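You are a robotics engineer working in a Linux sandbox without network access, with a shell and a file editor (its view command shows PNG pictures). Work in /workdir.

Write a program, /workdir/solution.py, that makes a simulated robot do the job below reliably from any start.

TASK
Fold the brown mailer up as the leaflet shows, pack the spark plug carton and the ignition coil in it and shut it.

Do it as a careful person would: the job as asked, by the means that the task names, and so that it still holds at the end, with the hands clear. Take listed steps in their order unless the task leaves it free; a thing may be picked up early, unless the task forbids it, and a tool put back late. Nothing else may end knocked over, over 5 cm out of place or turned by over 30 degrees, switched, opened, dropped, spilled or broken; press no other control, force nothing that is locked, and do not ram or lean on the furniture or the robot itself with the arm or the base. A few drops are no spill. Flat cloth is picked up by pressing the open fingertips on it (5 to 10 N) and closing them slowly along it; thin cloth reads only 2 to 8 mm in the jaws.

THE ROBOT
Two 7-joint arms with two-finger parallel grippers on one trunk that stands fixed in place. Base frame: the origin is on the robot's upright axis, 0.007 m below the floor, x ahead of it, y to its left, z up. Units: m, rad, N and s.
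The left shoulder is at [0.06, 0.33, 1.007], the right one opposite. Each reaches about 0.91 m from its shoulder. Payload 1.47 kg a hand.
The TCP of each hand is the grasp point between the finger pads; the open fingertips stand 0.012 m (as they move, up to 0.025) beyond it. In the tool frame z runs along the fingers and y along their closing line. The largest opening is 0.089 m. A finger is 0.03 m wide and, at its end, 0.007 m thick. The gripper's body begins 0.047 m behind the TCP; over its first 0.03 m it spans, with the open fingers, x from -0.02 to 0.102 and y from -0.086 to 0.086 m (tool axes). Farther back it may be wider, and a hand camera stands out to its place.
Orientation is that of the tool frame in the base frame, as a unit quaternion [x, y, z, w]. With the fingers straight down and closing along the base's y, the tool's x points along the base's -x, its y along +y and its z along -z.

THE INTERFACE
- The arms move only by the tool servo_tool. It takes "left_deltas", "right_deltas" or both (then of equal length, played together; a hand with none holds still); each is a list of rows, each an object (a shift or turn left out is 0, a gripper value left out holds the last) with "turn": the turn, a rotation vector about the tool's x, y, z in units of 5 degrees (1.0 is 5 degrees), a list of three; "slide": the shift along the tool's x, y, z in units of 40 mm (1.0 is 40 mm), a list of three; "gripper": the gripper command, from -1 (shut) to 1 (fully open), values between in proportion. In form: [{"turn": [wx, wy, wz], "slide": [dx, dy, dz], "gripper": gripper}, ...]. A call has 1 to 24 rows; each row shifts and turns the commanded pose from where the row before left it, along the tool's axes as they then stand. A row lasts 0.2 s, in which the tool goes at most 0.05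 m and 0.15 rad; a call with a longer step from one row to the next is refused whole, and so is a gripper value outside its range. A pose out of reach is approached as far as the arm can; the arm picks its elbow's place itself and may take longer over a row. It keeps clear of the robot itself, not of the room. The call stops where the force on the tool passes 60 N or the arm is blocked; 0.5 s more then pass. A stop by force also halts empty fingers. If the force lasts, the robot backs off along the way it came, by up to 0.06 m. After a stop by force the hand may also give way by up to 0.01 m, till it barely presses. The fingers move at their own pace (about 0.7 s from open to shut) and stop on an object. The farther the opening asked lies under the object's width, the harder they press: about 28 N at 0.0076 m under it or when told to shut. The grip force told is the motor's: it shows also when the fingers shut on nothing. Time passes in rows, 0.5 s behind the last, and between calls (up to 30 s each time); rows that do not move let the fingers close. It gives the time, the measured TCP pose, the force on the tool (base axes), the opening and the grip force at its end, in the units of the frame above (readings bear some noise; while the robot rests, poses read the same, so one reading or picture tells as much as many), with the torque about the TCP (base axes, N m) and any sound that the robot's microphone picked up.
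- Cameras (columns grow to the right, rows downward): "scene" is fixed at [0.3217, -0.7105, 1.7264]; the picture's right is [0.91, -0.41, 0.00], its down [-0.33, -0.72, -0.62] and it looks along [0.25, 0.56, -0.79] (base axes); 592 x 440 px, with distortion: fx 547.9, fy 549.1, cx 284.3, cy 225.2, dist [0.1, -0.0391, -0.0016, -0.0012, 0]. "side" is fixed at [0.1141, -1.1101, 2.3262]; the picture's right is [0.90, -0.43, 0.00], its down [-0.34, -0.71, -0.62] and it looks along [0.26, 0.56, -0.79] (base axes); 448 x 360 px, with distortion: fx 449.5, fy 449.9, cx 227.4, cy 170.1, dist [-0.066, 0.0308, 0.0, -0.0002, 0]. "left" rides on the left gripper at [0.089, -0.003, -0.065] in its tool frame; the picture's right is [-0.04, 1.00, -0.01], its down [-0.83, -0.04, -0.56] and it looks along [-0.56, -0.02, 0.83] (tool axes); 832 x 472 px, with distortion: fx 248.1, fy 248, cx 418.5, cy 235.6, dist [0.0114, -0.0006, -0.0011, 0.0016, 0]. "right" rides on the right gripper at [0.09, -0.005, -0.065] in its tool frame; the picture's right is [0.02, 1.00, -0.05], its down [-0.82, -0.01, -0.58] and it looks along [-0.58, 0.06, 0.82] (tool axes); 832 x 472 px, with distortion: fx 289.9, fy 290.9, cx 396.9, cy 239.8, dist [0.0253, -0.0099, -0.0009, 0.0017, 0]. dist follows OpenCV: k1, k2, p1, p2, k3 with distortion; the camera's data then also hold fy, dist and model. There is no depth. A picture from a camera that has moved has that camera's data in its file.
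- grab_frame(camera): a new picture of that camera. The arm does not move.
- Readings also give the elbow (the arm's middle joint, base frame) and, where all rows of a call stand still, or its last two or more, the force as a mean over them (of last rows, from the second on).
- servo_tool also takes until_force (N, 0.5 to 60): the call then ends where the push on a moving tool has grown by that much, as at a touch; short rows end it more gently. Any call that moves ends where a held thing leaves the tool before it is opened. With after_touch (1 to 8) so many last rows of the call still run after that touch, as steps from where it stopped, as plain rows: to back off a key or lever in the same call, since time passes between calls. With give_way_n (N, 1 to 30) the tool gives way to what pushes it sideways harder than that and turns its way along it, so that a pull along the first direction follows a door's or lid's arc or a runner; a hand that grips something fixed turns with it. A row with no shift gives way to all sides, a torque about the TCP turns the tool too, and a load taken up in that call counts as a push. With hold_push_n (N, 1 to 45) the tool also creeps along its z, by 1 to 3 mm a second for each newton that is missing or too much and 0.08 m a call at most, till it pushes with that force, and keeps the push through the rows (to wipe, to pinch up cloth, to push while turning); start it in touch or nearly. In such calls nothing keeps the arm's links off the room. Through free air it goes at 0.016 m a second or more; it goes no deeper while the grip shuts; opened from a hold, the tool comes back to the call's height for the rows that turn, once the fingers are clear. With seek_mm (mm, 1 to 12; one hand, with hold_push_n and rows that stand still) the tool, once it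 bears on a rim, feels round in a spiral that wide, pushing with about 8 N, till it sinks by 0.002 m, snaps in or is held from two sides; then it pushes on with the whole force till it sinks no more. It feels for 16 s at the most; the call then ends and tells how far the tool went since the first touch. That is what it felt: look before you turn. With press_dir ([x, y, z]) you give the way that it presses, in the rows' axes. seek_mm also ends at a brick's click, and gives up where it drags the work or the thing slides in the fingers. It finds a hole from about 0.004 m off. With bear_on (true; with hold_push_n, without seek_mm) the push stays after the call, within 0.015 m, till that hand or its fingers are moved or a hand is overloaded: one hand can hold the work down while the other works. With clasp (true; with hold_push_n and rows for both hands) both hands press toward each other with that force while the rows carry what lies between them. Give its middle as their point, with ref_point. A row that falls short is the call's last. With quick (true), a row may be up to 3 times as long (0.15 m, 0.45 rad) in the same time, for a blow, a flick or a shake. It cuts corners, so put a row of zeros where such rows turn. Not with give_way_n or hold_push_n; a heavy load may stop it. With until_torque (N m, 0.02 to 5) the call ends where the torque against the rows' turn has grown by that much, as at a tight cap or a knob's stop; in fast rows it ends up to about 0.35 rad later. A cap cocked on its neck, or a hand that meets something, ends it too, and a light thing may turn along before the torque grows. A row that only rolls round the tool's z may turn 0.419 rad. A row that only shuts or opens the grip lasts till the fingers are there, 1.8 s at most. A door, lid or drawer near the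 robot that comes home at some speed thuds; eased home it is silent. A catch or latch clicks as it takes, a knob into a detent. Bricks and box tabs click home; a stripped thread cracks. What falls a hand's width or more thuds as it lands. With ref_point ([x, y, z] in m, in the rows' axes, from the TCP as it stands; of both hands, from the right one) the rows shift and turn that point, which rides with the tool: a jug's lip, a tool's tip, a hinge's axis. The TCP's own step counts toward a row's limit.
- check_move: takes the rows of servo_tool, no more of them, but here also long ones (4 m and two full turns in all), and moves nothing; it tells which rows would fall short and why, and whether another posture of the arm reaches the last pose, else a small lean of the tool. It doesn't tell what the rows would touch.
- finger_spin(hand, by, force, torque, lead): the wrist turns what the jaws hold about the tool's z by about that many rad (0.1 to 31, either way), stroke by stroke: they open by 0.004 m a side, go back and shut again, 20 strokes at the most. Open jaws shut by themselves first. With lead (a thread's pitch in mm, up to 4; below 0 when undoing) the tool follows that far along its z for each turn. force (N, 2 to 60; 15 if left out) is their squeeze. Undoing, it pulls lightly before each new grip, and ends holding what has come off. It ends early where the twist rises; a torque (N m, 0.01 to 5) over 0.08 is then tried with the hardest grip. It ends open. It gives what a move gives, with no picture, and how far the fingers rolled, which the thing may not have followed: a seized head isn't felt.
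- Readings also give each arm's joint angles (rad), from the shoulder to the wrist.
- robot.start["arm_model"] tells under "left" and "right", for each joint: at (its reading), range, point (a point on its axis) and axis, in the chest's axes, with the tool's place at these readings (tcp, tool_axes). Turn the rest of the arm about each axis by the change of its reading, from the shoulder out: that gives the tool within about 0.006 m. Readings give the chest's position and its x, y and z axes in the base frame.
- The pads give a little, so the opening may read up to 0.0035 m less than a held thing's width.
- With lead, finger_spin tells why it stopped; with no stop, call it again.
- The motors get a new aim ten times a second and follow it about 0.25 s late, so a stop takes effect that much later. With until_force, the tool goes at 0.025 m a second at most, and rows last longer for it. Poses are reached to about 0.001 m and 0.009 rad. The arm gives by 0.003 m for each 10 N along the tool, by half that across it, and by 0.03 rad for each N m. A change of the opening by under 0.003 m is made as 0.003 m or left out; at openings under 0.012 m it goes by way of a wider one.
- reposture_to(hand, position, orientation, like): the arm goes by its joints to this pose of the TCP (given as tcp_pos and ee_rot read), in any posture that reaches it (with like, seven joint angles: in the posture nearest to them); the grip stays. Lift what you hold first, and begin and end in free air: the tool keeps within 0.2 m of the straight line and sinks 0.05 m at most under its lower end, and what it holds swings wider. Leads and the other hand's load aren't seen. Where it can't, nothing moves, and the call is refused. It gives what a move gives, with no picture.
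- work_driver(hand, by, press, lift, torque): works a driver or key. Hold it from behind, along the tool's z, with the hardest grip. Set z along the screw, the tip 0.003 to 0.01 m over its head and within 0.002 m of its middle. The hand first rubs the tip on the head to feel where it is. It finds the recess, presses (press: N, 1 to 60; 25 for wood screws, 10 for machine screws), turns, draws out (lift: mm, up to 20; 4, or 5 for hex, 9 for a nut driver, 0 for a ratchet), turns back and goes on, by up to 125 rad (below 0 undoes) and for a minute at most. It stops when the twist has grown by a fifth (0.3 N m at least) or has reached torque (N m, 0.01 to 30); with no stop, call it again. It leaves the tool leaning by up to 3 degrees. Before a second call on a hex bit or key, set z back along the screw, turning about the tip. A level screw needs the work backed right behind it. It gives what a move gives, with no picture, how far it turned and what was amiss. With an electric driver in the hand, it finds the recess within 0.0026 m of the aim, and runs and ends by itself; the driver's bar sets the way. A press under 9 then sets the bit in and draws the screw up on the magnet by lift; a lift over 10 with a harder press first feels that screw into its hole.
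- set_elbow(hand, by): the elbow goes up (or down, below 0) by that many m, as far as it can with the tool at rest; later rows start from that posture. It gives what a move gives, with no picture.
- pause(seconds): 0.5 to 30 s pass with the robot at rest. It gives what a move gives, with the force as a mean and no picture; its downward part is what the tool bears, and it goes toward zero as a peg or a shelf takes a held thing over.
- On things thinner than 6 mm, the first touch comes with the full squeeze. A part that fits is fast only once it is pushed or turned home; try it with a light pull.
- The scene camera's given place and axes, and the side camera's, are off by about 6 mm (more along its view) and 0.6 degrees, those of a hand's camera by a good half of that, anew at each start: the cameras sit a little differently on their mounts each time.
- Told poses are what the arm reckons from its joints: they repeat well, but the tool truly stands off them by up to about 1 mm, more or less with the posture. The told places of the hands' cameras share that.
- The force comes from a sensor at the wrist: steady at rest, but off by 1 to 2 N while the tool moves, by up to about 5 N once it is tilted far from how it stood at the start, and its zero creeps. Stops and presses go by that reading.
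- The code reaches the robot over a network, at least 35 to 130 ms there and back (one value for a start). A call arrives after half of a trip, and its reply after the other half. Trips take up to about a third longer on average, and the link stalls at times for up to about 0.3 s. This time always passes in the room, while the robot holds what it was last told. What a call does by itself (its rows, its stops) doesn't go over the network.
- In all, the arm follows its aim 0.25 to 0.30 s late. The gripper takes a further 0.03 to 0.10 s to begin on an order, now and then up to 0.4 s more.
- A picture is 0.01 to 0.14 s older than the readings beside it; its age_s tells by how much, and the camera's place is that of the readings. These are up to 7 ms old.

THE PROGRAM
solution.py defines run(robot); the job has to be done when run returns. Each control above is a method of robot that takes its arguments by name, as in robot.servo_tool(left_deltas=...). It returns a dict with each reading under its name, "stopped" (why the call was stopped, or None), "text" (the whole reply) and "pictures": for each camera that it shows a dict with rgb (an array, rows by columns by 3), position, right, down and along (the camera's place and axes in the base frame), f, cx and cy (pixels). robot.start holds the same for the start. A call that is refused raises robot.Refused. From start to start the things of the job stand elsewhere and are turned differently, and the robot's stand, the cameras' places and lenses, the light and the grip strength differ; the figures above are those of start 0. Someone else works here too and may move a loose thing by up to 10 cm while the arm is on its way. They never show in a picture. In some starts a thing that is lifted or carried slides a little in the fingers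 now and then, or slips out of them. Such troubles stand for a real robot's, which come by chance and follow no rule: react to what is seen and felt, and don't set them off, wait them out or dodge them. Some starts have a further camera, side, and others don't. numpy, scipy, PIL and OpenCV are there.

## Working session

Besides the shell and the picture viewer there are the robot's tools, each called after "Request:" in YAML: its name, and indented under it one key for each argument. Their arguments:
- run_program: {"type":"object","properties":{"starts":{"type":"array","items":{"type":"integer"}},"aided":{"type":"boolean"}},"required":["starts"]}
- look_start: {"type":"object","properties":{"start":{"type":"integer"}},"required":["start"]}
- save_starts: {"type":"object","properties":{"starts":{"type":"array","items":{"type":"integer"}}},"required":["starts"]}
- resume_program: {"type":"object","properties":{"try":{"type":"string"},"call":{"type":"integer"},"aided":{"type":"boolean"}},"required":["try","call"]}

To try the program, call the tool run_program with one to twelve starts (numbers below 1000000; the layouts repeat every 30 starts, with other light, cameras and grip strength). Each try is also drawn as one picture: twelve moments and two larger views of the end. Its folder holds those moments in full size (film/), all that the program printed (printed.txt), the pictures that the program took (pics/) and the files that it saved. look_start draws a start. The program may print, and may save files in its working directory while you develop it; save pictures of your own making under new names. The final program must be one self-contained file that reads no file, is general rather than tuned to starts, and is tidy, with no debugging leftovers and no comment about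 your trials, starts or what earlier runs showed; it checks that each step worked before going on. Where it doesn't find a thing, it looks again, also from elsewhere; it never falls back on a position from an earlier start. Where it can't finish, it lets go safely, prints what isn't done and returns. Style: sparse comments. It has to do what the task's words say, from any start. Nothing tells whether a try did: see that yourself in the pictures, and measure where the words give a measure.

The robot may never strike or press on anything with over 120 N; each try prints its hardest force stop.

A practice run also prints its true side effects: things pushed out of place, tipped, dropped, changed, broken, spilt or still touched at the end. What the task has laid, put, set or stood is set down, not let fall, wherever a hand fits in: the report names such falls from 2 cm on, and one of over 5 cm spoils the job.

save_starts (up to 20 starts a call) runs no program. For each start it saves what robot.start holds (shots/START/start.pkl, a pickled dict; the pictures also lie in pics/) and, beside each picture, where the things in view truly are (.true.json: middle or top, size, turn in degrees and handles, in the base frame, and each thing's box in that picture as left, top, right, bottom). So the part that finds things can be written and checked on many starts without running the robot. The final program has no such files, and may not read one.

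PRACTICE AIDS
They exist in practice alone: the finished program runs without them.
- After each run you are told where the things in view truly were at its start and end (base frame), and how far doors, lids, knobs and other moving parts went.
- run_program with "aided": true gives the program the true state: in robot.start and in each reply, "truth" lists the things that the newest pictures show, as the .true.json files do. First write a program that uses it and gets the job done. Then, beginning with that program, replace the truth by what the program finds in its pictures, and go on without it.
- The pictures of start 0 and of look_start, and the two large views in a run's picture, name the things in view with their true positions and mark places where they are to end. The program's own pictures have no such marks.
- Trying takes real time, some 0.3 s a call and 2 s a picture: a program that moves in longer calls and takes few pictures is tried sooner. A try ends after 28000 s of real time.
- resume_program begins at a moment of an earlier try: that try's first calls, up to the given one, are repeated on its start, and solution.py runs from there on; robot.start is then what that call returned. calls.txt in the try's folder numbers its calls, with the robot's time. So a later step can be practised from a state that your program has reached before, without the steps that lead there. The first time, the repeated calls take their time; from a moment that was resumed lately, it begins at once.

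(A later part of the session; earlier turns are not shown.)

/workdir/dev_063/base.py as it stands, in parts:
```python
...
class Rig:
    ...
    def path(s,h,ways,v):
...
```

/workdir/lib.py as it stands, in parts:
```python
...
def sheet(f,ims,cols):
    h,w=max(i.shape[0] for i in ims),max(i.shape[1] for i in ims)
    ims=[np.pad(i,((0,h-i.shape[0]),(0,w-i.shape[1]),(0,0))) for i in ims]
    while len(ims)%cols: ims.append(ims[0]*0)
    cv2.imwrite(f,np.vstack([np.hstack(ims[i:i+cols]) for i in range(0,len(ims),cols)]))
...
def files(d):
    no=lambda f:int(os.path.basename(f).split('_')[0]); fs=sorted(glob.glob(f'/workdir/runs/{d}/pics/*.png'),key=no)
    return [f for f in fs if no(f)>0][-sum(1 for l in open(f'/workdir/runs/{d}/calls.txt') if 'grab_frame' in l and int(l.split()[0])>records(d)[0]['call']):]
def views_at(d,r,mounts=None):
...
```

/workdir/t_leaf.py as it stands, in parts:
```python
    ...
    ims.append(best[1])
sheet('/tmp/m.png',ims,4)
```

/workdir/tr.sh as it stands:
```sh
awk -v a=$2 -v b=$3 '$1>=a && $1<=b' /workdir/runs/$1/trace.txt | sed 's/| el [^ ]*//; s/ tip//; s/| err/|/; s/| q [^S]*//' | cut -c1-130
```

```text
truly, parts that move: brown mailer left front ear turns from 90 (shut) to 0 (open) degrees: -0 at the start, -32.1 to 150.6 on the way, 89.5 at the end; brown mailer left inner wall turns from 90 (shut) to 0 (open) degrees: 0 at the start, 0 to 109 on the way, 96.6 at the end; brown mailer left wall top turns from 90 (shut) to 0 (open) degrees: 0 at the start, -0.2 to 83.6 on the way, 82.6 at the end; brown mailer left outer wall turns from 90 (shut) to 0 (open) degrees: -0 at the start, -0 to 90.5 on the way, 89.5 at the end; brown mailer left lid wing turns from 90 (shut) to 0 (open) degrees: 0 at the start, 0 to 156.1 on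 the way, 91.8 at the end; brown mailer tuck flap turns from 90 (shut) to 0 (open) degrees: -0 at the start, -0 to 116.2 on the way, 88.1 at the end; brown mailer lid turns from 90 (shut) to 0 (open) degrees: -0 at the start, -5 to 91.4 on the way, 91.4 at the end; brown mailer front wall turns from 90 (shut) to 0 (open) degrees: 0 at the start, 0 to 149.1 on the way, 89.3 at the end
The mailer is folded, packed and shut.

start 166: the program ran to its end; ended at 813 s after 481 calls; force stops 0; side effects: none; picture: runs/064_start166/film.png
truly, at the start (base frame, m): brown mailer middle [0.581, -0.283, 0.749], turned 17.0 degrees; spark plug carton middle [0.581, 0.186, 0.76], turned -36.0 degrees; brown mailer inside top [0.58, -0.279, 0.75], turned 17.0 degrees; ignition coil middle [0.633, -0.489, 0.758], turned -17.0 degrees; brown mailer left inner wall middle [0.412, -0.334, 0.749], turned to -0.0 degrees (shut 90.0, open 0.0); brown mailer left wall top middle [0.44, -0.326, 0.749], turned to -0.0 degrees (shut 90.0, open 0.0); brown mailer left outer wall middle [0.469, -0.317, 0.749], turned to -0.0 degrees (shut 90.0, open 0.0); brown mailer left front ear middle [0.499, -0.394, 0.749], turned to -0.0 degrees (shut 90.0, open 0.0); brown mailer left back ear middle [0.451, -0.237, 0.749], turned to 0.0 degrees (shut 90.0, open 0.0); brown mailer tuck flap middle [0.51, -0.049, 0.749], turned to -0.0 degrees (shut 90.0, open 0.0); brown mailer front wall middle [0.605, -0.362, 0.749], turned to 0.0 degrees (shut 90.0, open 0.0); brown mailer back wall middle [0.557, -0.203, 0.749], turned to -0.0 degrees (shut 90.0, open 0.0); brown mailer left lid wing middle [0.437, -0.152, 0.749], turned to 0.0 degrees (shut 90.0, open 0.0); brown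 mailer lid middle [0.533, -0.124, 0.749], turned to -0.0 degrees (shut 90.0, open 0.0); brown mailer right outer wall middle [0.693, -0.249, 0.749], turned to -0.0 degrees (shut 90.0, open 0.0); brown mailer right front ear middle [0.711, -0.329, 0.749], turned to -0.0 degrees (shut 90.0, open 0.0)
truly, at the end (base frame, m): brown mailer middle [0.549, -0.083, 0.749], turned -97.0 degrees; ignition coil middle [0.554, -0.11, 0.761], turned 174.0 degrees; brown mailer left wall top middle [0.559, 0.004, 0.803], turned to 93.4 degrees (shut 90.0, open 0.0); brown mailer right wall top middle [0.539, -0.169, 0.804], turned to 84.6 degrees (shut 90.0, open 0.0); brown mailer left lid wing middle [0.558, -0.004, 0.781], turned to 90.7 degrees (shut 90.0, open 0.0); brown mailer right lid wing middle [0.539, -0.162, 0.781], turned to 89.1 degrees (shut 90.0, open 0.0); brown mailer left outer wall middle [0.56, 0.007, 0.776], turned to 89.5 degrees (shut 90.0, open 0.0); brown mailer right outer wall middle [0.539, -0.172, 0.776], turned to 89.5 degrees (shut 90.0, open 0.0); brown mailer left front ear middle [0.528, 0.007, 0.775], turned to 89.5 degrees (shut 90.0, open 0.0); brown mailer left inner wall middle [0.559, 0.0, 0.776], turned to 85.8 degrees (shut 90.0, open 0.0); brown mailer right inner wall middle [0.539, -0.166, 0.777], turned to 94.6 degrees (shut 90.0, open 0.0); brown mailer left back ear middle [0.59, 0.0, 0.774], turned to 89.5 degrees (shut 90.0, open 0.0); brown mailer lid middle [0.549, -0.083, 0.801], turned to 91.0 degrees (shut 90.0, open 0.0); brown mailer front wall middle [0.493, -0.076, 0.776], turned to 89.2 degrees (shut 90.0, open 0.0); brown mailer tuck flap middle [0.495, -0.076, 0.775], turned to 88.5 degrees (shut 90.0, open 0.0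); brown mailer back wall middle [0.604, -0.089, 0.776], turned to 91.2 degrees (shut 90.0, open 0.0)
truly, parts that move: brown mailer left inner wall turns from 90 (shut) to 0 (open) degrees: -0 at the start, -0.2 to 109.5 on the way, 85.8 at the end; brown mailer left wall top turns from 90 (shut) to 0 (open) degrees: -0 at the start, -0.3 to 94 on the way, 93.4 at the end; brown mailer left outer wall turns from 90 (shut) to 0 (open) degrees: -0 at the start, -0.1 to 90.5 on the way, 89.5 at the end; brown mailer left front ear turns from 90 (shut) to 0 (open) degrees: -0 at the start, -27.7 to 149.5 on the way, 89.5 at the end; brown mailer left back ear turns from 90 (shut) to 0 (open) degrees: 0 at the start, -46.3 to 141 on the way, 89.5 at the end; brown mailer tuck flap turns from 90 (shut) to 0 (open) degrees: -0 at the start, -0 to 119.9 on the way, 88.5 at the end; brown mailer front wall turns from 90 (shut) to 0 (open) degrees: 0 at the start, -1.6 to 147.8 on the way, 89.2 at the end; brown mailer back wall turns from 90 (shut) to 0 (open) degrees: -0 at the start, -0 to 154.5 on the way, 91.2 at the end
The mailer is folded, packed and shut.

start 171: the program ran to its end; ended at 831 s after 495 calls; force stops 0; side effects: none; picture: runs/064_start171/film.png
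truly, at the start (base frame, m): brown mailer middle [0.455, 0.046, 0.743], turned -110.0 degrees; spark plug carton middle [0.434, 0.26, 0.755], turned -156.0 degrees; brown mailer inside top [0.459, 0.045, 0.744], turned -110.0 degrees; ignition coil middle [0.603, -0.264, 0.753], turned -162.0 degrees; brown mailer right wall top middle [0.406, -0.092, 0.743], turned to 0.0 degrees (shut 90.0, open 0.0); brown mailer right inner wall middle [0.396, -0.12, 0.743], turned to 0.0 degrees (shut 90.0, open 0.0); brown mailer right back ear middle [0.495, -0.086, 0.743], turned to 0.0 degrees (shut 90.0, open 0.0); brown mailer right outer wall middle [0.416, -0.064, 0.743], turned to -0.0 degrees (shut 90.0, open 0.0); brown mailer right lid wing middle [0.579, -0.104, 0.743], turned to 0.0 degrees (shut 90.0, open 0.0); brown mailer right front ear middle [0.34, -0.031, 0.743], turned to -0.0 degrees (shut 90.0, open 0.0); brown mailer back wall middle [0.534, 0.018, 0.743], turned to -0.0 degrees (shut 90.0, open 0.0); brown mailer lid middle [0.611, -0.009, 0.743], turned to -0.0 degrees (shut 90.0, open 0.0); brown mailer front wall middle [0.377, 0.074, 0.743], turned to 0.0 degrees (shut 90.0, open 0.0); brown mailer left front ear middle [0.415, 0.179, 0.743], turned to -0.0 degrees (shut 90.0, open 0.0); brown mailer tuck flap middle [0.685, -0.036, 0.743], turned to -0.0 degrees (shut 90.0, open 0.0); brown mailer left inner wall middle [0.515, 0.213, 0.743], turned to 0.0 degrees (shut 90.0, open 0.0)
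truly, at the end (base frame, m): brown mailer middle [0.542, 0.01, 0.743], turned -92.0 degrees; spark plug carton middle [0.55, 0.041, 0.757], turned -1.0 degrees; brown mailer inside top [0.546, 0.01, 0.744], turned -92.0 degrees; brown mailer right wall top middle [0.54, -0.077, 0.798], turned to 84.4 degrees (shut 90.0, open 0.0); brown mailer left wall top middle [0.545, 0.097, 0.798], turned to 93.5 degrees (shut 90.0, open 0.0); brown mailer right lid wing middle [0.539, -0.069, 0.775], turned to 91.1 degrees (shut 90.0, open 0.0); brown mailer left lid wing middle [0.544, 0.089, 0.775], turned to 90.8 degrees (shut 90.0, open 0.0); brown mailer right outer wall middle [0.539, -0.08, 0.771], turned to 89.5 degrees (shut 90.0, open 0.0); brown mailer right inner wall middle [0.54, -0.074, 0.772], turned to 94.8 degrees (shut 90.0, open 0.0); brown mailer left outer wall middle [0.545, 0.1, 0.771], turned to 89.5 degrees (shut 90.0, open 0.0); brown mailer right front ear middle [0.508, -0.076, 0.769], turned to 89.5 degrees (shut 90.0, open 0.0); brown mailer left front ear middle [0.513, 0.098, 0.769], turned to 89.5 degrees (shut 90.0, open 0.0); brown mailer left inner wall middle [0.545, 0.094, 0.771], turned to 85.8 degrees (shut 90.0, open 0.0); brown mailer right back ear middle [0.57, -0.078, 0.768], turned to 89.5 degrees (shut 90.0, open 0.0); brown mailer left back ear middle [0.576, 0.096, 0.768], turned to 89.5 degrees (shut 90.0, open 0.0); brown mailer lid middle [0.542, 0.01, 0.796], turned to 91.0 degrees (shut 90.0, open 0.0)
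truly, parts that move: brown mailer right wall top turns from 90 (shut) to 0 (open) degrees: 0 at the start, 0 to 101.1 on the way, 84.4 at the end; brown mailer right inner wall turns from 90 (shut) to 0 (open) degrees: 0 at the start, 0 to 108.8 on the way, 94.8 at the end; brown mailer right back ear turns from 90 (shut) to 0 (open) degrees: 0 at the start, -42.6 to 141.3 on the way, 89.5 at the end; brown mailer right outer wall turns from 90 (shut) to 0 (open) degrees: -0 at the start, -0 to 90.5 on the way, 89.5 at the end; brown mailer right lid wing turns from 90 (shut) to 0 (open) degrees: 0 at the start, 0 to 155.8 on the way, 91.1 at the end; brown mailer right front ear turns from 90 (shut) to 0 (open) degrees: -0 at the start, -38.7 to 150.9 on the way, 89.5 at the end; brown mailer back wall turns from 90 (shut) to 0 (open) degrees: -0 at the start, -0 to 153.3 on the way, 91.3 at the end; brown mailer lid turns from 90 (shut) to 0 (open) degrees: -0 at the start, -4.6 to 91 on the way, 91 at the end
pack the carton: a move was stopped: stopped in row 3 (left hand): the held thing left the tool; the commanded pose is now the measured one
The mailer is folded, packed and shut.

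start 172: the program ran to its end; ended at 910 s after 516 calls; force stops 0; side effects: none; picture: runs/064_start172/film.png
truly, at the start (base frame, m): brown mailer middle [0.642, -0.104, 0.734], turned 136.0 degrees; spark plug carton middle [0.599, -0.414, 0.746], turned 169.0 degrees; brown mailer inside top [0.639, -0.106, 0.735], turned 136.0 degrees; ignition coil middle [0.651, 0.161, 0.744], turned 88.0 degrees; brown mailer tuck flap middle [0.473, -0.28, 0.734], turned to -0.0 degrees (shut 90.0, open 0.0); brown mailer lid middle [0.527, -0.223, 0.734], turned to -0.0 degrees (shut 90.0, open 0.0); brown mailer right lid wing middle [0.454, -0.155, 0.734], turned to 0.0 degrees (shut 90.0, open 0.0); brown mailer left lid wing middle [0.598, -0.293, 0.734], turned to 0.0 degrees (shut 90.0, open 0.0); brown mailer right inner wall middle [0.515, 0.019, 0.734], turned to 0.0 degrees (shut 90.0, open 0.0); brown mailer right wall top middle [0.536, -0.002, 0.734], turned to 0.0 degrees (shut 90.0, open 0.0); brown mailer back wall middle [0.584, -0.164, 0.734], turned to -0.0 degrees (shut 90.0, open 0.0); brown mailer right outer wall middle [0.558, -0.022, 0.734], turned to -0.0 degrees (shut 90.0, open 0.0); brown mailer right back ear middle [0.505, -0.085, 0.734], turned to 0.0 degrees (shut 90.0, open 0.0); brown mailer left back ear middle [0.665, -0.24, 0.734], turned to 0.0 degrees (shut 90.0, open 0.0); brown mailer right front ear middle [0.619, 0.033, 0.734], turned to -0.0 degrees (shut 90.0, open 0.0)
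truly, at the end (base frame, m): brown mailer middle [0.545, -0.141, 0.734], turned -98.0 degrees; spark plug carton middle [0.544, -0.173, 0.748], turned -8.0 degrees; brown mailer inside top [0.549, -0.142, 0.735], turned -98.0 degrees; ignition coil middle [0.555, -0.116, 0.747], turned 173.0 degrees; brown mailer left wall top middle [0.558, -0.055, 0.789], turned to 82.4 degrees (shut 90.0, open 0.0); brown mailer right wall top middle [0.533, -0.227, 0.789], turned to 83.4 degrees (shut 90.0, open 0.0); brown mailer left lid wing middle [0.556, -0.062, 0.766], turned to 89.8 degrees (shut 90.0, open 0.0); brown mailer right lid wing middle [0.534, -0.219, 0.766], turned to 93.0 degrees (shut 90.0, open 0.0); brown mailer left outer wall middle [0.558, -0.052, 0.761], turned to 89.5 degrees (shut 90.0, open 0.0); brown mailer right outer wall middle [0.533, -0.23, 0.761], turned to 89.6 degrees (shut 90.0, open 0.0); brown mailer left inner wall middle [0.557, -0.058, 0.762], turned to 96.8 degrees (shut 90.0, open 0.0); brown mailer left front ear middle [0.526, -0.05, 0.76], turned to 89.5 degrees (shut 90.0, open 0.0); brown mailer right inner wall middle [0.534, -0.224, 0.762], turned to 96.3 degrees (shut 90.0, open 0.0); brown mailer right front ear middle [0.502, -0.222, 0.76], turned to 89.5 degrees (shut 90.0, open 0.0); brown mailer left back ear middle [0.588, -0.059, 0.759], turned to 89.5 degrees (shut 90.0, open 0.0); brown mailer right back ear middle [0.564, -0.231, 0.759], turned to 89.5 degrees (shut 90.0, open 0.0)
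truly, parts that move: brown mailer tuck flap turns from 90 (shut) to 0 (open) degrees: -0 at the start, -0 to 120.6 on the way, 88.3 at the end; brown mailer lid turns from 90 (shut) to 0 (open) degrees: -0 at the start, -5 to 91.2 on the way, 91.2 at the end; brown mailer right lid wing turns from 90 (shut) to 0 (open) degrees: 0 at the start, 0 to 158 on the way, 93 at the end; brown mailer left lid wing turns from 90 (shut) to 0 (open) degrees: 0 at the start, 0 to 154.4 on the way, 89.8 at the end; brown mailer right inner wall turns from 90 (shut) to 0 (open) degrees: 0 at the start, -0.2 to 108.7 on the way, 96.3 at the end; brown mailer right wall top turns from 90 (shut) to 0 (open) degrees: 0 at the start, -0.3 to 101.2 on the way, 83.4 at the end; brown mailer back wall turns from 90 (shut) to 0 (open) degrees: -0 at the start, -0 to 153.1 on the way, 91.1 at the end; brown mailer right outer wall turns from 90 (shut) to 0 (open) degrees: -0 at the start, -0 to 90.4 on the way, 89.6 at the end
The mailer is folded, packed and shut.

start 177: the program ran to its end; ended at 910 s after 540 calls; force stops 0; side effects: none; picture: runs/064_start177/film.png
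truly, at the start (base frame, m): brown mailer middle [0.588, -0.014, 0.741], turned 122.0 degrees; spark plug carton middle [0.635, -0.336, 0.752], turned 40.0 degrees; brown mailer inside top [0.584, -0.016, 0.742], turned 122.0 degrees; ignition coil middle [0.501, 0.39, 0.751], turned 127.0 degrees; brown mailer left lid wing middle [0.5, -0.188, 0.741], turned to 0.0 degrees (shut 90.0, open 0.0); brown mailer left back ear middle [0.578, -0.152, 0.741], turned to 0.0 degrees (shut 90.0, open 0.0); brown mailer left inner wall middle [0.682, -0.163, 0.741], turned to 0.0 degrees (shut 90.0, open 0.0); brown mailer left wall top middle [0.666, -0.138, 0.741], turned to 0.0 degrees (shut 90.0, open 0.0); brown mailer left outer wall middle [0.65, -0.113, 0.741], turned to -0.0 degrees (shut 90.0, open 0.0); brown mailer lid middle [0.448, -0.103, 0.741], turned to -0.0 degrees (shut 90.0, open 0.0); brown mailer right inner wall middle [0.493, 0.135, 0.741], turned to 0.0 degrees (shut 90.0, open 0.0); brown mailer tuck flap middle [0.381, -0.145, 0.741], turned to -0.0 degrees (shut 90.0, open 0.0); brown mailer back wall middle [0.517, -0.059, 0.741], turned to -0.0 degrees (shut 90.0, open 0.0); brown mailer right wall top middle [0.509, 0.11, 0.741], turned to 0.0 degrees (shut 90.0, open 0.0); brown mailer right outer wall middle [0.525, 0.085, 0.741], turned to -0.0 degrees (shut 90.0, open 0.0); brown mailer right back ear middle [0.459, 0.036, 0.741], turned to 0.0 degrees (shut 90.0, open 0.0)
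truly, at the end (base frame, m): brown mailer middle [0.552, 0.01, 0.741], turned -91.0 degrees; spark plug carton middle [0.562, -0.019, 0.755], turned 179.0 degrees; brown mailer inside top [0.556, 0.01, 0.742], turned -91.0 degrees; ignition coil middle [0.559, 0.036, 0.754], turned 180.0 degrees; brown mailer left wall top middle [0.553, 0.097, 0.796], turned to 82.8 degrees (shut 90.0, open 0.0); brown mailer right wall top middle [0.551, -0.077, 0.796], turned to 84.2 degrees (shut 90.0, open 0.0); brown mailer left lid wing middle [0.552, 0.09, 0.773], turned to 88.9 degrees (shut 90.0, open 0.0); brown mailer right lid wing middle [0.55, -0.07, 0.773], turned to 90.1 degrees (shut 90.0, open 0.0); brown mailer left outer wall middle [0.553, 0.1, 0.769], turned to 89.5 degrees (shut 90.0, open 0.0); brown mailer right outer wall middle [0.55, -0.08, 0.769], turned to 89.5 degrees (shut 90.0, open 0.0); brown mailer left inner wall middle [0.553, 0.093, 0.77], turned to 96.4 degrees (shut 90.0, open 0.0); brown mailer right inner wall middle [0.551, -0.074, 0.77], turned to 95.0 degrees (shut 90.0, open 0.0); brown mailer left front ear middle [0.521, 0.097, 0.767], turned to 89.5 degrees (shut 90.0, open 0.0); brown mailer right front ear middle [0.519, -0.077, 0.767], turned to 89.5 degrees (shut 90.0, open 0.0); brown mailer right back ear middle [0.582, -0.077, 0.767], turned to 89.5 degrees (shut 90.0, open 0.0); brown mailer left back ear middle [0.584, 0.096, 0.767], turned to 89.5 degrees (shut 90.0, open 0.0)
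truly, parts that move: brown mailer left lid wing turns from 90 (shut) to 0 (open) degrees: 0 at the start, 0 to 149.4 on the way, 88.9 at the end; brown mailer left back ear turns from 90 (shut) to 0 (open) degrees: 0 at the start, -32.8 to 138.7 on the way, 89.5 at the end; brown mailer left inner wall turns from 90 (shut) to 0 (open) degrees: 0 at the start, 0 to 109.6 on the way, 96.4 at the end; brown mailer left wall top turns from 90 (shut) to 0 (open) degrees: 0 at the start, -0.2 to 94.1 on the way, 82.8 at the end; brown mailer left outer wall turns from 90 (shut) to 0 (open) degrees: -0 at the start, -0 to 90.5 on the way, 89.5 at the end; brown mailer lid turns from 90 (shut) to 0 (open) degrees: -0 at the start, -4.7 to 91.1 on the way, 91.1 at the end; brown mailer right inner wall turns from 90 (shut) to 0 (open) degrees: 0 at the start, -0.1 to 109.2 on the way, 95 at the end; brown mailer tuck flap turns from 90 (shut) to 0 (open) degrees: -0 at the start, -0 to 119.1 on the way, 88.5 at the end
pack the carton: a move was stopped: stopped in row 6 (right hand): the held thing left the tool; the commanded pose is now the measured one
The mailer is folded, packed and shut.
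```

```bash
cd /workdir && cp solution.py solution_064.py && cp -r dev dev_064 && python3 - <<'E'
from lib import *
ims=[]
for d in sorted(glob.glob('runs/064_*')):
    fs=sorted(glob.glob(d+'/pics/*.png'),key=lambda f:int(os.path.basename(f).split('_')[0]))
    im=cv2.imread(fs[-2])[0:260,250:590]; im=cv2.convertScaleAbs(im,alpha=110/im.mean())
    cv2.putText(im,d[-3:],(4,16),0,.6,(0,255,0),2); ims.append(im)
sheet('/tmp/m.png',ims,4)
E
head -c 600 runs/064_start158/calls.txt; grep -n -i "limit" runs/064_start158/calls.txt runs/064_start152/calls.txt | cut -c1-300
```

```text
1 2.2 s reposture_to
2 4.6 s servo_tool
3 6.4 s reposture_to
4 8.7 s servo_tool
5 8.7 s grab_frame
6 8.8 s grab_frame
7 10.5 s reposture_to
8 12.2 s reposture_to
9 12.2 s grab_frame
10 12.3 s grab_frame
11 15.2 s reposture_to
12 18.1 s reposture_to
13 18.1 s grab_frame
14 18.2 s grab_frame
15 20.8 s reposture_to
16 23.4 s reposture_to
17 23.4 s grab_frame
18 23.5 s grab_frame
19 30.2 s reposture_to
20 31.4 s servo_tool
21 31.4 s grab_frame
22 31.5 s grab_frame
23 32.5 s servo_tool
24 35.0 s servo_tool
25 36.6 s servo_tool
26 39.2 s reposture_to
27 40.4 s servo_tool
28 40.4 s grab_frame
29 40.5
```

View /tmp/m.png

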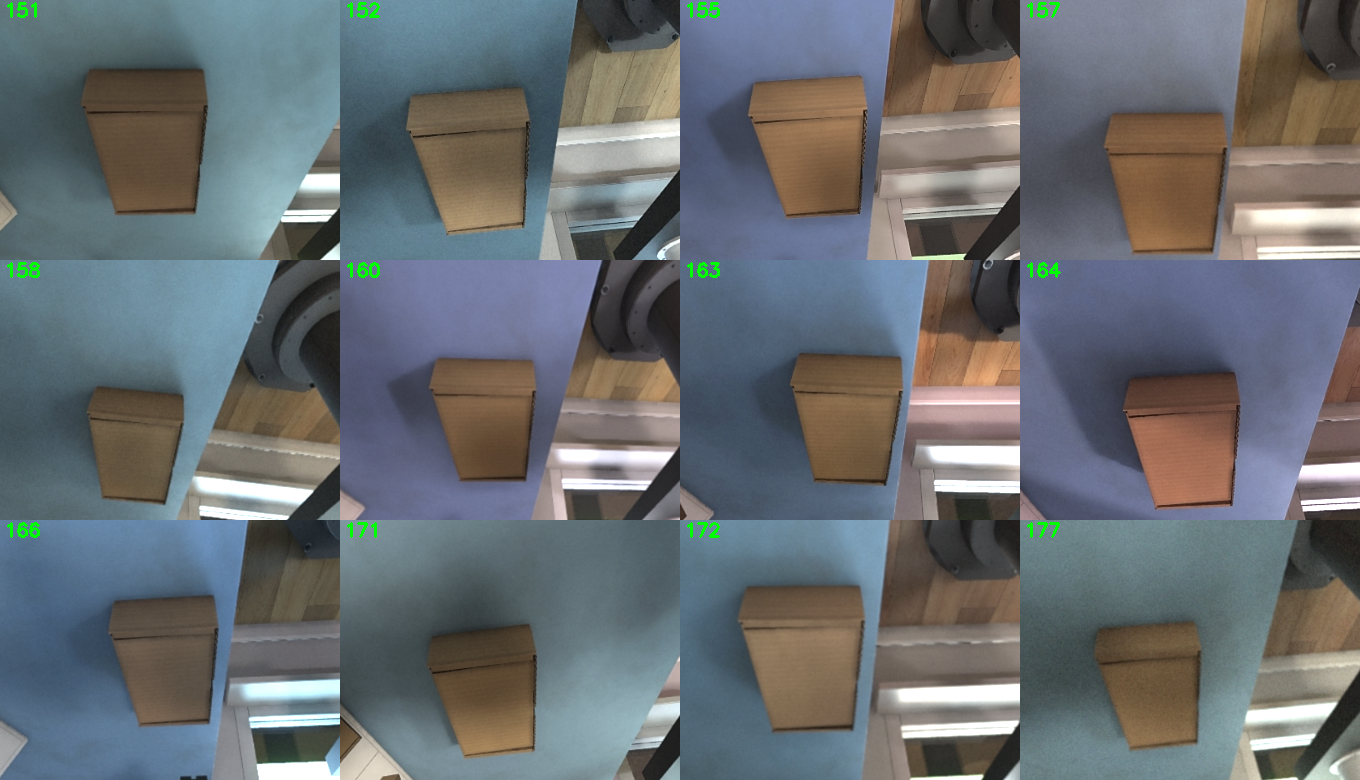

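```bash
cd /workdir && cat > t_end.py <<'E'
from lib import *
ims=[]
for d in sorted(glob.glob('runs/%s_*'%sys.argv[1])):
    fs=sorted(glob.glob(d+'/pics/*.png'),key=lambda f:int(os.path.basename(f).split('_')[0]))
    for k in map(int,sys.argv[2].split(',')):
        im=cv2.imread(fs[k])[20:240,290:540]; im=cv2.convertScaleAbs(im,alpha=110/im.mean())
        cv2.putText(im,d[-3:],(4,16),0,.6,(0,255,0),2); ims.append(im)
sheet('/tmp/m.png',ims,6)
E
python3 t_end.py 064 -8,-7; grep -v "s servo_tool$\|s grab_frame$\|s reposture_to$" runs/064_start158/calls.txt runs/064_start152/calls.txt | cut -c1-200; ls runs/064_start158; cat runs/064_start158/pics/$(ls runs/064_start158/pics | grep json | sed -n 100p)
```

```text
runs/064_start158/calls.txt:107 168.8 s pause
runs/064_start158/calls.txt:140 232.3 s pause
runs/064_start158/calls.txt:175 287.6 s pause
runs/064_start158/calls.txt:181 300.9 s pause
runs/064_start158/calls.txt:203 342.8 s pause
runs/064_start158/calls.txt:209 355.1 s pause
runs/064_start158/calls.txt:427 721.8 s pause
runs/064_start158/calls.txt:447 760.8 s pause
runs/064_start152/calls.txt:164 260.6 s pause
runs/064_start152/calls.txt:197 328.0 s pause
runs/064_start152/calls.txt:232 383.2 s pause
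runs/064_start152/calls.txt:238 395.7 s pause
runs/064_start152/calls.txt:260 435.9 s pause
runs/064_start152/calls.txt:266 448.5 s pause
runs/064_start152/calls.txt:325 553.0 s pause
runs/064_start152/calls.txt:329 571.2 s pause
runs/064_start152/calls.txt:576 988.7 s pause
runs/064_start152/calls.txt:580 1007.0 s pause
runs/064_start152/calls.txt:824 1380.2 s pause
runs/064_start152/calls.txt:845 1420.9 s pause
calls.txt
film
film.png
pics
printed.txt
solution.py
{"position": [0.5141, 0.0723, 0.9025], "right": [0.9978, -0.0437, -0.05], "down": [-0.0082, -0.8276, 0.5613], "along": [-0.0658, -0.5597, -0.8261], "f": 322.1, "cx": 416.9, "cy": 241.2, "fy": 321.4, "dist": [0.0111, -0.0177, 0.0016, -0.0007, 0], "model": "radial", "age_s": 0.021}
```

View /tmp/m.png

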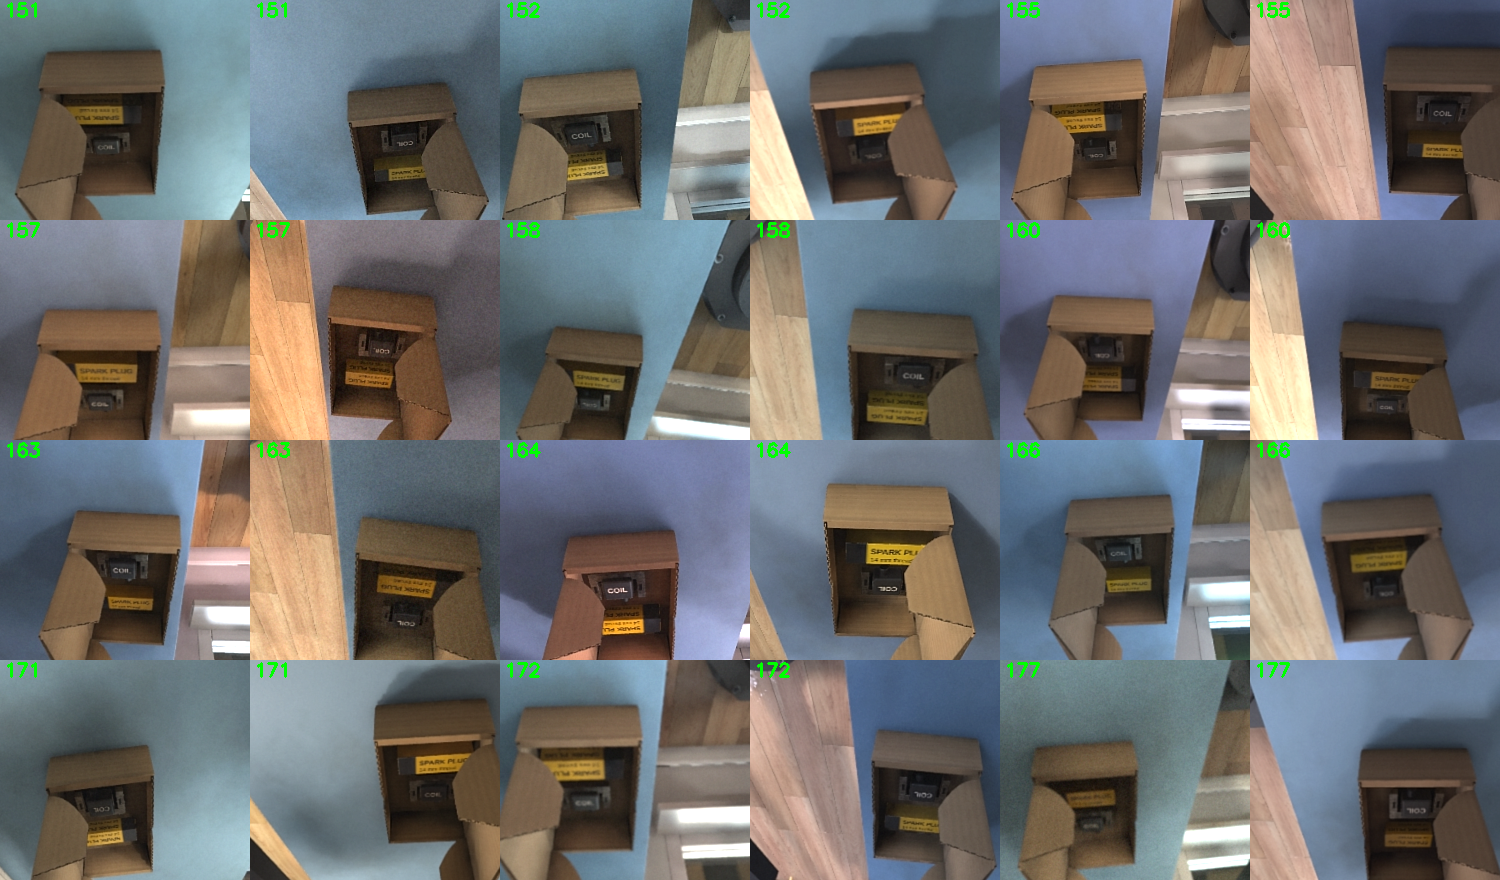

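```bash
cd /workdir && sed -n 209,262p runs/064_start158/calls.txt | awk '{printf "%s:%s%s ", $1,$2,substr($4,1,1)}'; echo; echo; sed -n 266,480p runs/064_start152/calls.txt | awk '{printf "%s:%.0f%s ", $1,$2,substr($4,1,1)}'; cat > pics2.py <<'E'
"""pics2.py scale cols run:call,call ...: pictures of a clean run"""
from lib import *
ims=[]; sc=float(sys.argv[1])
for a in sys.argv[3:]:
    d,k=a.split(':')
    calls=[int(l.split()[0]) for l in open(f'runs/{d}/calls.txt') if 'grab_frame' in l]
    fs=sorted(glob.glob(f'runs/{d}/pics/*.png'),key=lambda f:int(os.path.basename(f).split('_')[0]))[-len(calls):]
    for c in k.split(','):
        im=cv2.imread(fs[calls.index(int(c))]); im=cv2.resize(cv2.convertScaleAbs(im,alpha=105/im.mean()),None,fx=sc,fy=sc,interpolation=cv2.INTER_AREA)
        cv2.putText(im,d[-3:]+':'+c,(4,16),0,.6,(0,255,0),2); ims.append(im)
sheet('/tmp/m.png',ims,int(sys.argv[2]))
E
```

```text
209:355.1p 210:356.9s 211:357.0g 212:357.1g 213:358.7s 214:360.6s 215:362.4r 216:364.6s 217:369.8r 218:371.4s 219:371.4g 220:371.5g 221:373.8r 222:378.0r 223:380.0s 224:380.1g 225:380.1g 226:383.3s 227:383.4g 228:383.4g 229:384.6r 230:387.2s 231:388.8s 232:389.8s 233:393.6s 234:396.4s 235:401.0s 236:402.8s 237:404.4s 238:406.6s 239:409.0s 240:410.1s 241:411.7s 242:414.2s 243:415.4s 244:416.8s 245:419.4s 246:422.0s 247:423.8s 248:425.3s 249:428.8s 250:429.8s 251:431.3s 252:432.7s 253:434.5s 254:435.5s 255:436.3s 256:437.7s 257:440.2s 258:441.2s 259:443.4s 260:444.6r 261:445.6s 262:451.4r 

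266:448p 267:450s 268:450g 269:450g 270:452s 271:454s 272:455r 273:456s 274:462r 275:463s 276:463g 277:463g 278:466r 279:470r 280:472s 281:472g 282:472g 283:475s 284:475g 285:475g 286:478s 287:479s 288:480s 289:483s 290:486s 291:489s 292:491s 293:493s 294:495s 295:498s 296:499s 297:500s 298:503s 299:504s 300:507s 301:508r 302:513r 303:515s 304:515g 305:515g 306:517s 307:519r 308:519g 309:519g 310:520r 311:522s 312:524s 313:524g 314:524g 315:526r 316:530r 317:532s 318:532g 319:532g 320:536s 321:536g 322:536g 323:539s 324:542s 325:553p 326:555s 327:557s 328:561s 329:571p 330:573s 331:575s 332:576s 333:577s 334:580s 335:583s 336:586s 337:588s 338:590s 339:592s 340:594s 341:595s 342:597s 343:599s 344:600s 345:602s 346:604s 347:607s 348:608s 349:609s 350:612s 351:614s 352:615s 353:617s 354:619s 355:620s 356:620s 357:622s 358:624s 359:625s 360:627s 361:628r 362:629s 363:634r 364:635s 365:635g 366:635g 367:637r 368:638s 369:640s 370:640g 371:640g 372:643s 373:643g 374:643g 375:646s 376:646g 377:646g 378:648s 379:649s 380:651s 381:653r 382:655r 383:657s 384:660s 385:660g 386:660g 387:662r 388:666r 389:668s 390:668g 391:668g 392:671s 393:672g 394:672g 395:674s 396:678s 397:681s 398:682s 399:684s 400:686s 401:689s 402:690s 403:691s 404:694s 405:695s 406:696s 407:698s 408:700s 409:701s 410:702s 411:703s 412:705s 413:706s 414:708s 415:709r 416:710s 417:715r 418:716s 419:716g 420:717g 421:719r 422:720s 423:722s 424:722g 425:722g 426:725s 427:725g 428:725g 429:728s 430:728g 431:728g 432:730s 433:731s 434:733s 435:735r 436:736r 437:738s 438:740s 439:740g 440:740g 441:742r 442:746r 443:748s 444:748g 445:748g 446:752s 447:752g 448:752g 449:754s 450:758s 451:761s 452:763s 453:764s 454:766s 455:769s 456:770s 457:772s 458:774s 459:775s 460:777s 461:779s 462:782s 463:783s 464:784s 465:788s 466:789s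 467:790s 468:793s 469:795s 470:797s 471:798s 472:801s 473:802s 474:805s 475:806r 476:812r 477:814s 478:814g 479:814g 480:816s 
```

```bash
cd /workdir && python3 pics2.py .62 3 064_start152:284,285,304,305,365,366,419,420,478,479 064_start158:227,228; ./tr.sh 063_start120 356 367; ./tr.sh 063_start120 422 433; ./tr.sh 063_start143 280 287
```

```text
356 580.6 r 104.8 0.1 32.0 | 5.2 1.1 0.3 -0 -0 -0 | F 5.3 -0.6 4.1 | w 0.0 
357 583.1 l 71.6 7.4 27.0 | -10.1 8.4 4.0 0 -1 -1 | F -10.9 0.4 -0.9 | w 0.0 
358 585.7 l 64.9 8.8 20.9 | -5.8 9.8 16.4 0 -1 0 | F -10.4 -2.6 11.5 | w 0.0 
360 586.8 r 103.2 -2.0 68.6 | -0.2 -1.0 -1.7 -0 0 -0 | F -0.3 0.6 0.3 | w 0.0 
361 588.3 r 77.6 -1.0 78.5 | -0.0 -0.0 -0.8 0 0 -0 | F -0.6 1.0 1.1 | w 0.0 
362 591.2 r 74.9 -0.9 65.1 | 3.3 0.1 14.8 0 0 -0 | F 0.0 0.4 2.9 | w 0.0 STOP 
364 592.3 r 106.8 -1.5 75.8 | -0.8 -0.5 -0.5 -0 0 0 | F -0.7 1.2 1.1 | w 0.0 
365 593.7 r 109.9 2.1 45.2 | 10.3 3.1 13.5 0 -1 -1 | F 14.2 -9.2 30.3 | w 0.0 
366 596.2 l 76.5 4.0 29.7 | -7.3 5.0 6.7 0 -1 -1 | F -9.7 -2.0 0.4 | w 0.0 
367 599.6 l 67.7 5.3 13.7 | -3.0 6.3 9.3 -0 -1 -1 | F -0.4 -0.7 0.9 | w 0.0 
422 676.1 l 73.8 0.5 18.6 | -5.9 1.5 -4.4 0 -0 -1 | F -7.8 0.5 -3.1 | w 0.0 
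423 678.4 l 68.7 1.5 9.3 | -2.0 2.5 4.8 -0 -0 0 | F -7.3 -1.2 7.0 | w 0.0 
425 679.5 r 103.0 -1.8 69.7 | -0.4 -0.8 -0.6 -0 -0 0 | F -0.8 0.5 0.6 | w 0.0 
426 681.0 r 78.5 -1.2 78.6 | 0.9 -0.2 -0.7 0 0 0 | F -0.7 0.9 1.0 | w 0.0 
427 683.4 r 76.3 -0.3 69.8 | 4.6 0.7 19.5 0 0 -0 | F -0.5 0.8 1.2 | w 0.0 STOP 
429 684.5 r 106.7 -2.1 76.2 | -0.9 -1.1 -0.1 0 0 -0 | F -1.0 0.9 1.2 | w 0.0 
430 685.9 r 104.3 -0.1 32.1 | 4.7 0.9 0.4 -0 -0 0 | F 4.6 0.4 2.6 | w 0.0 
431 688.4 l 76.0 3.2 24.4 | -5.8 4.2 1.4 0 -0 -1 | F -8.3 0.6 -0.7 | w 0.0 
432 691.0 l 70.3 1.7 9.4 | -0.4 2.7 4.9 -0 -1 -0 | F -1.1 0.4 1.4 | w 0.0 
280 459.4 l -101.7 -2.3 30.9 | -2.1 -1.3 -0.8 0 0 0 | F -2.7 0.2 0.3 | w 0.0 
281 462.0 r -80.0 3.2 25.3 | 4.0 4.1 2.7 -0 0 0 | F 9.0 -1.2 -0.1 | w 0.0 
282 465.3 r -71.9 1.2 9.8 | -1.1 2.2 5.3 0 -0 -0 | F 1.5 -0.6 0.5 | w 0.0 
284 466.5 l -102.1 -1.2 70.2 | 1.3 -0.2 -0.0 0 -0 -0 | F -0.1 0.7 0.8 | w 0.0 
285 467.9 l -77.0 -0.8 78.9 | 0.6 0.2 -0.4 0 -0 -0 | F -0.4 0.5 -1.0 | w 0.0 
286 471.4 l -70.5 -0.5 61.2 | 1.1 0.5 10.9 -0 -0 -0 | F 0.4 -0.8 3.4 | w 0.0 STOP 
```

View /tmp/m.png

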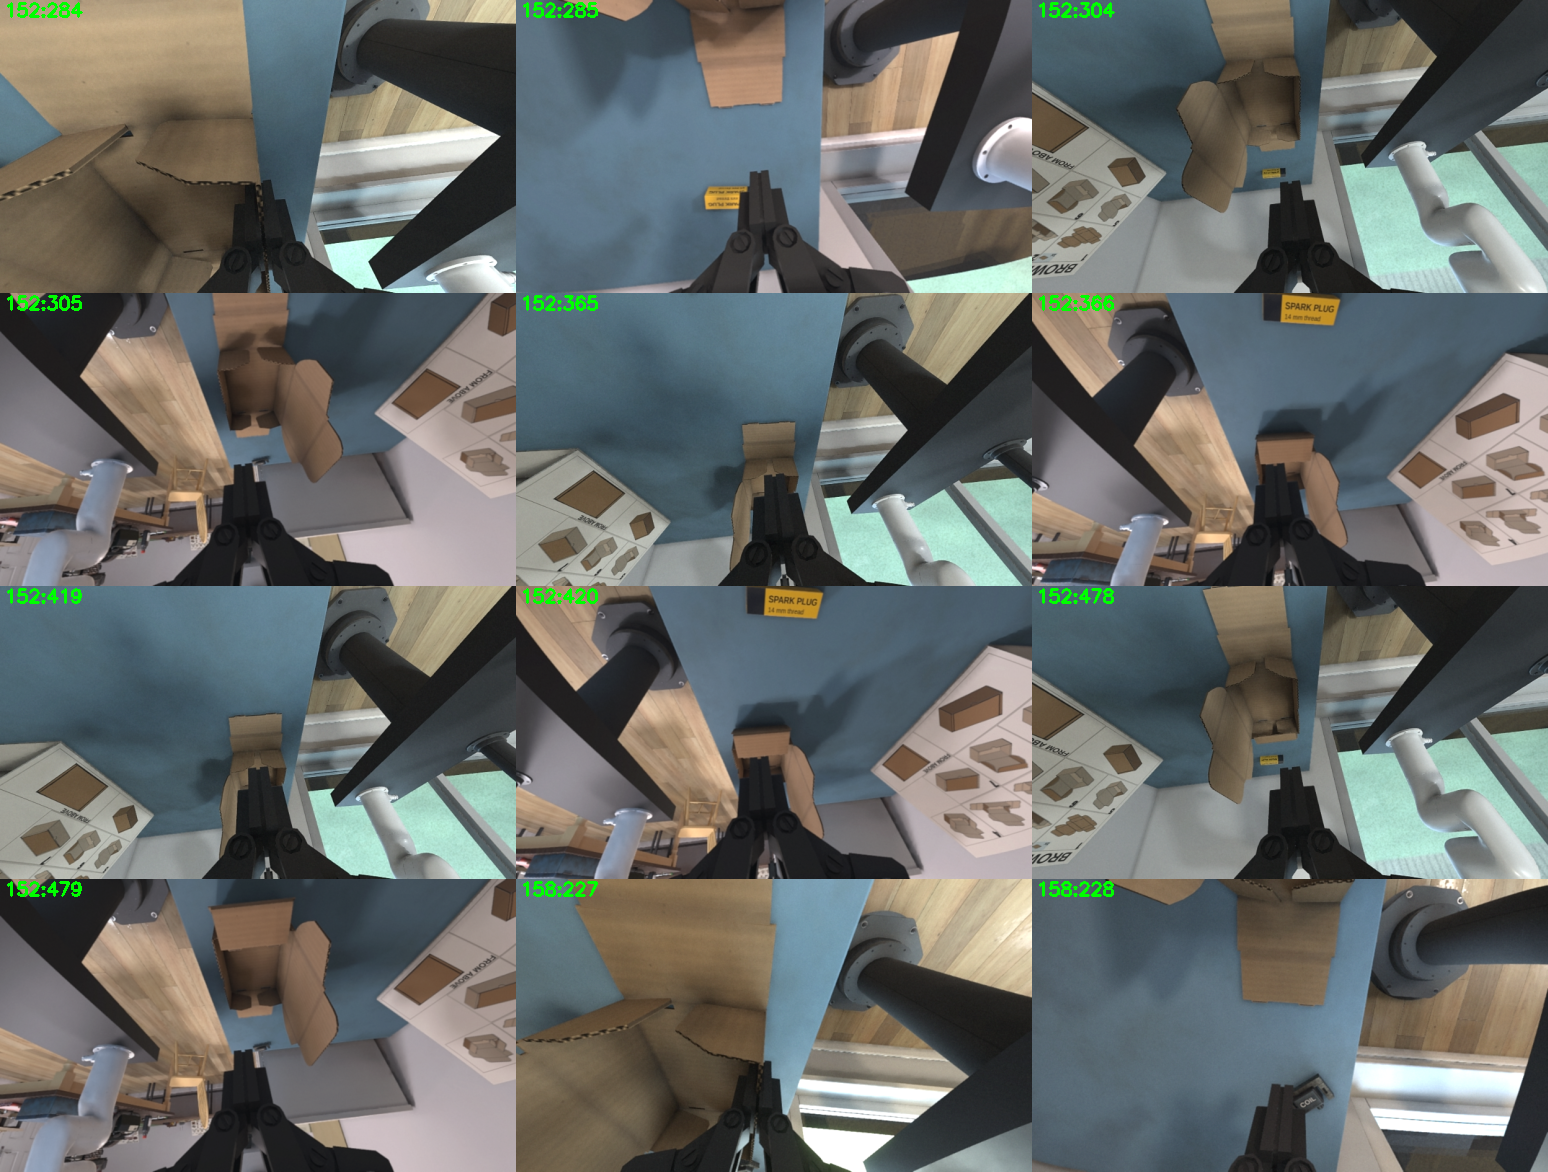

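```bash
cd /workdir && python3 - <<'E'
import glob,re
for d in sorted(glob.glob('runs/064_*')):
    s=''.join(l.split()[3][0] for l in open(d+'/calls.txt'))
    p=[m.start() for m in re.finditer('p',s)]
    seg=s[p[5]:p[-2]]
    print(d[-3:],[(m.start()+p[5]+1,m[0].count('s')) for m in re.finditer('[sr]{12,}',seg)])
E
grep -h "click\|dragged\|pressed" runs/063_start{123,124,140,148,149}/log.txt | sed 's/ off//; s/  */ /g' | cut -c1-100
```

```text
151 [(253, 16), (281, 13)]
152 [(286, 16), (330, 33), (395, 22), (449, 27), (512, 14), (537, 16), (581, 14), (609, 17), (696, 19), (722, 17)]
155 [(295, 13), (321, 13), (379, 19), (435, 12)]
157 [(217, 13), (243, 14)]
158 [(229, 32), (294, 13), (320, 14)]
160 [(267, 13), (293, 13)]
163 [(420, 30), (486, 20), (518, 27)]
164 [(335, 16), (363, 13)]
166 [(265, 16), (294, 14), (353, 16)]
171 [(253, 16), (281, 13), (308, 15)]
172 [(315, 16), (344, 20)]
177 [(299, 13), (324, 13), (351, 16)]
 ! 467.5 ['heard: click, click']
 dragged 292 [-1.7, 1.3, -0.2] 0.5 bw=87 liw=97 lwt=83
 ! 521.5 ['heard: click, click']
 dragged 321 [1.0, 1.4, -0.2] -0.4 riw=97 rwt=84
 ! 503.9 ['heard: click, click']
 dragged 310 [-1.7, 1.5, -0.7] 0.0 bw=88 fw=88 liw=97 lwt=83
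 ! 549.7 ['heard: click, click']
 dragged 338 [1.5, 4.6, -0.7] -0.9 riw=97 rwt=84
 dragged 470 [-2.2, 2.3, -0.0] -0.1 bw=83 liw=107 lwt=73
 ! 833.0 ['heard: click, click']
 pressed 474 [-4.1, 2.2, -0.0] -0.1 bw=88 liw=97 lwt=82
 ! 883.7 ['heard: click, click']
 dragged 502 [1.4, 2.9, -0.0] -1.3 riw=97 rwt=84
 ! 517.6 ['heard: click, click']
 dragged 322 [-1.1, 2.6, -0.4] 0.6 bw=88 liw=96 lwt=84
 ! 568.9 ['heard: click, click']
 dragged 350 [1.0, 0.9, -0.4] -0.3 riw=97 rwt=84
 ! 442.8 ['heard: click, click']
 dragged 283 [-1.1, 2.5, 0.2] 0.6 bw=87 liw=97 lwt=83
 ! 490.9 ['heard: click, click']
 dragged 312 [1.6, 1.3, 0.2] 0.2 riw=96 rwt=84
```

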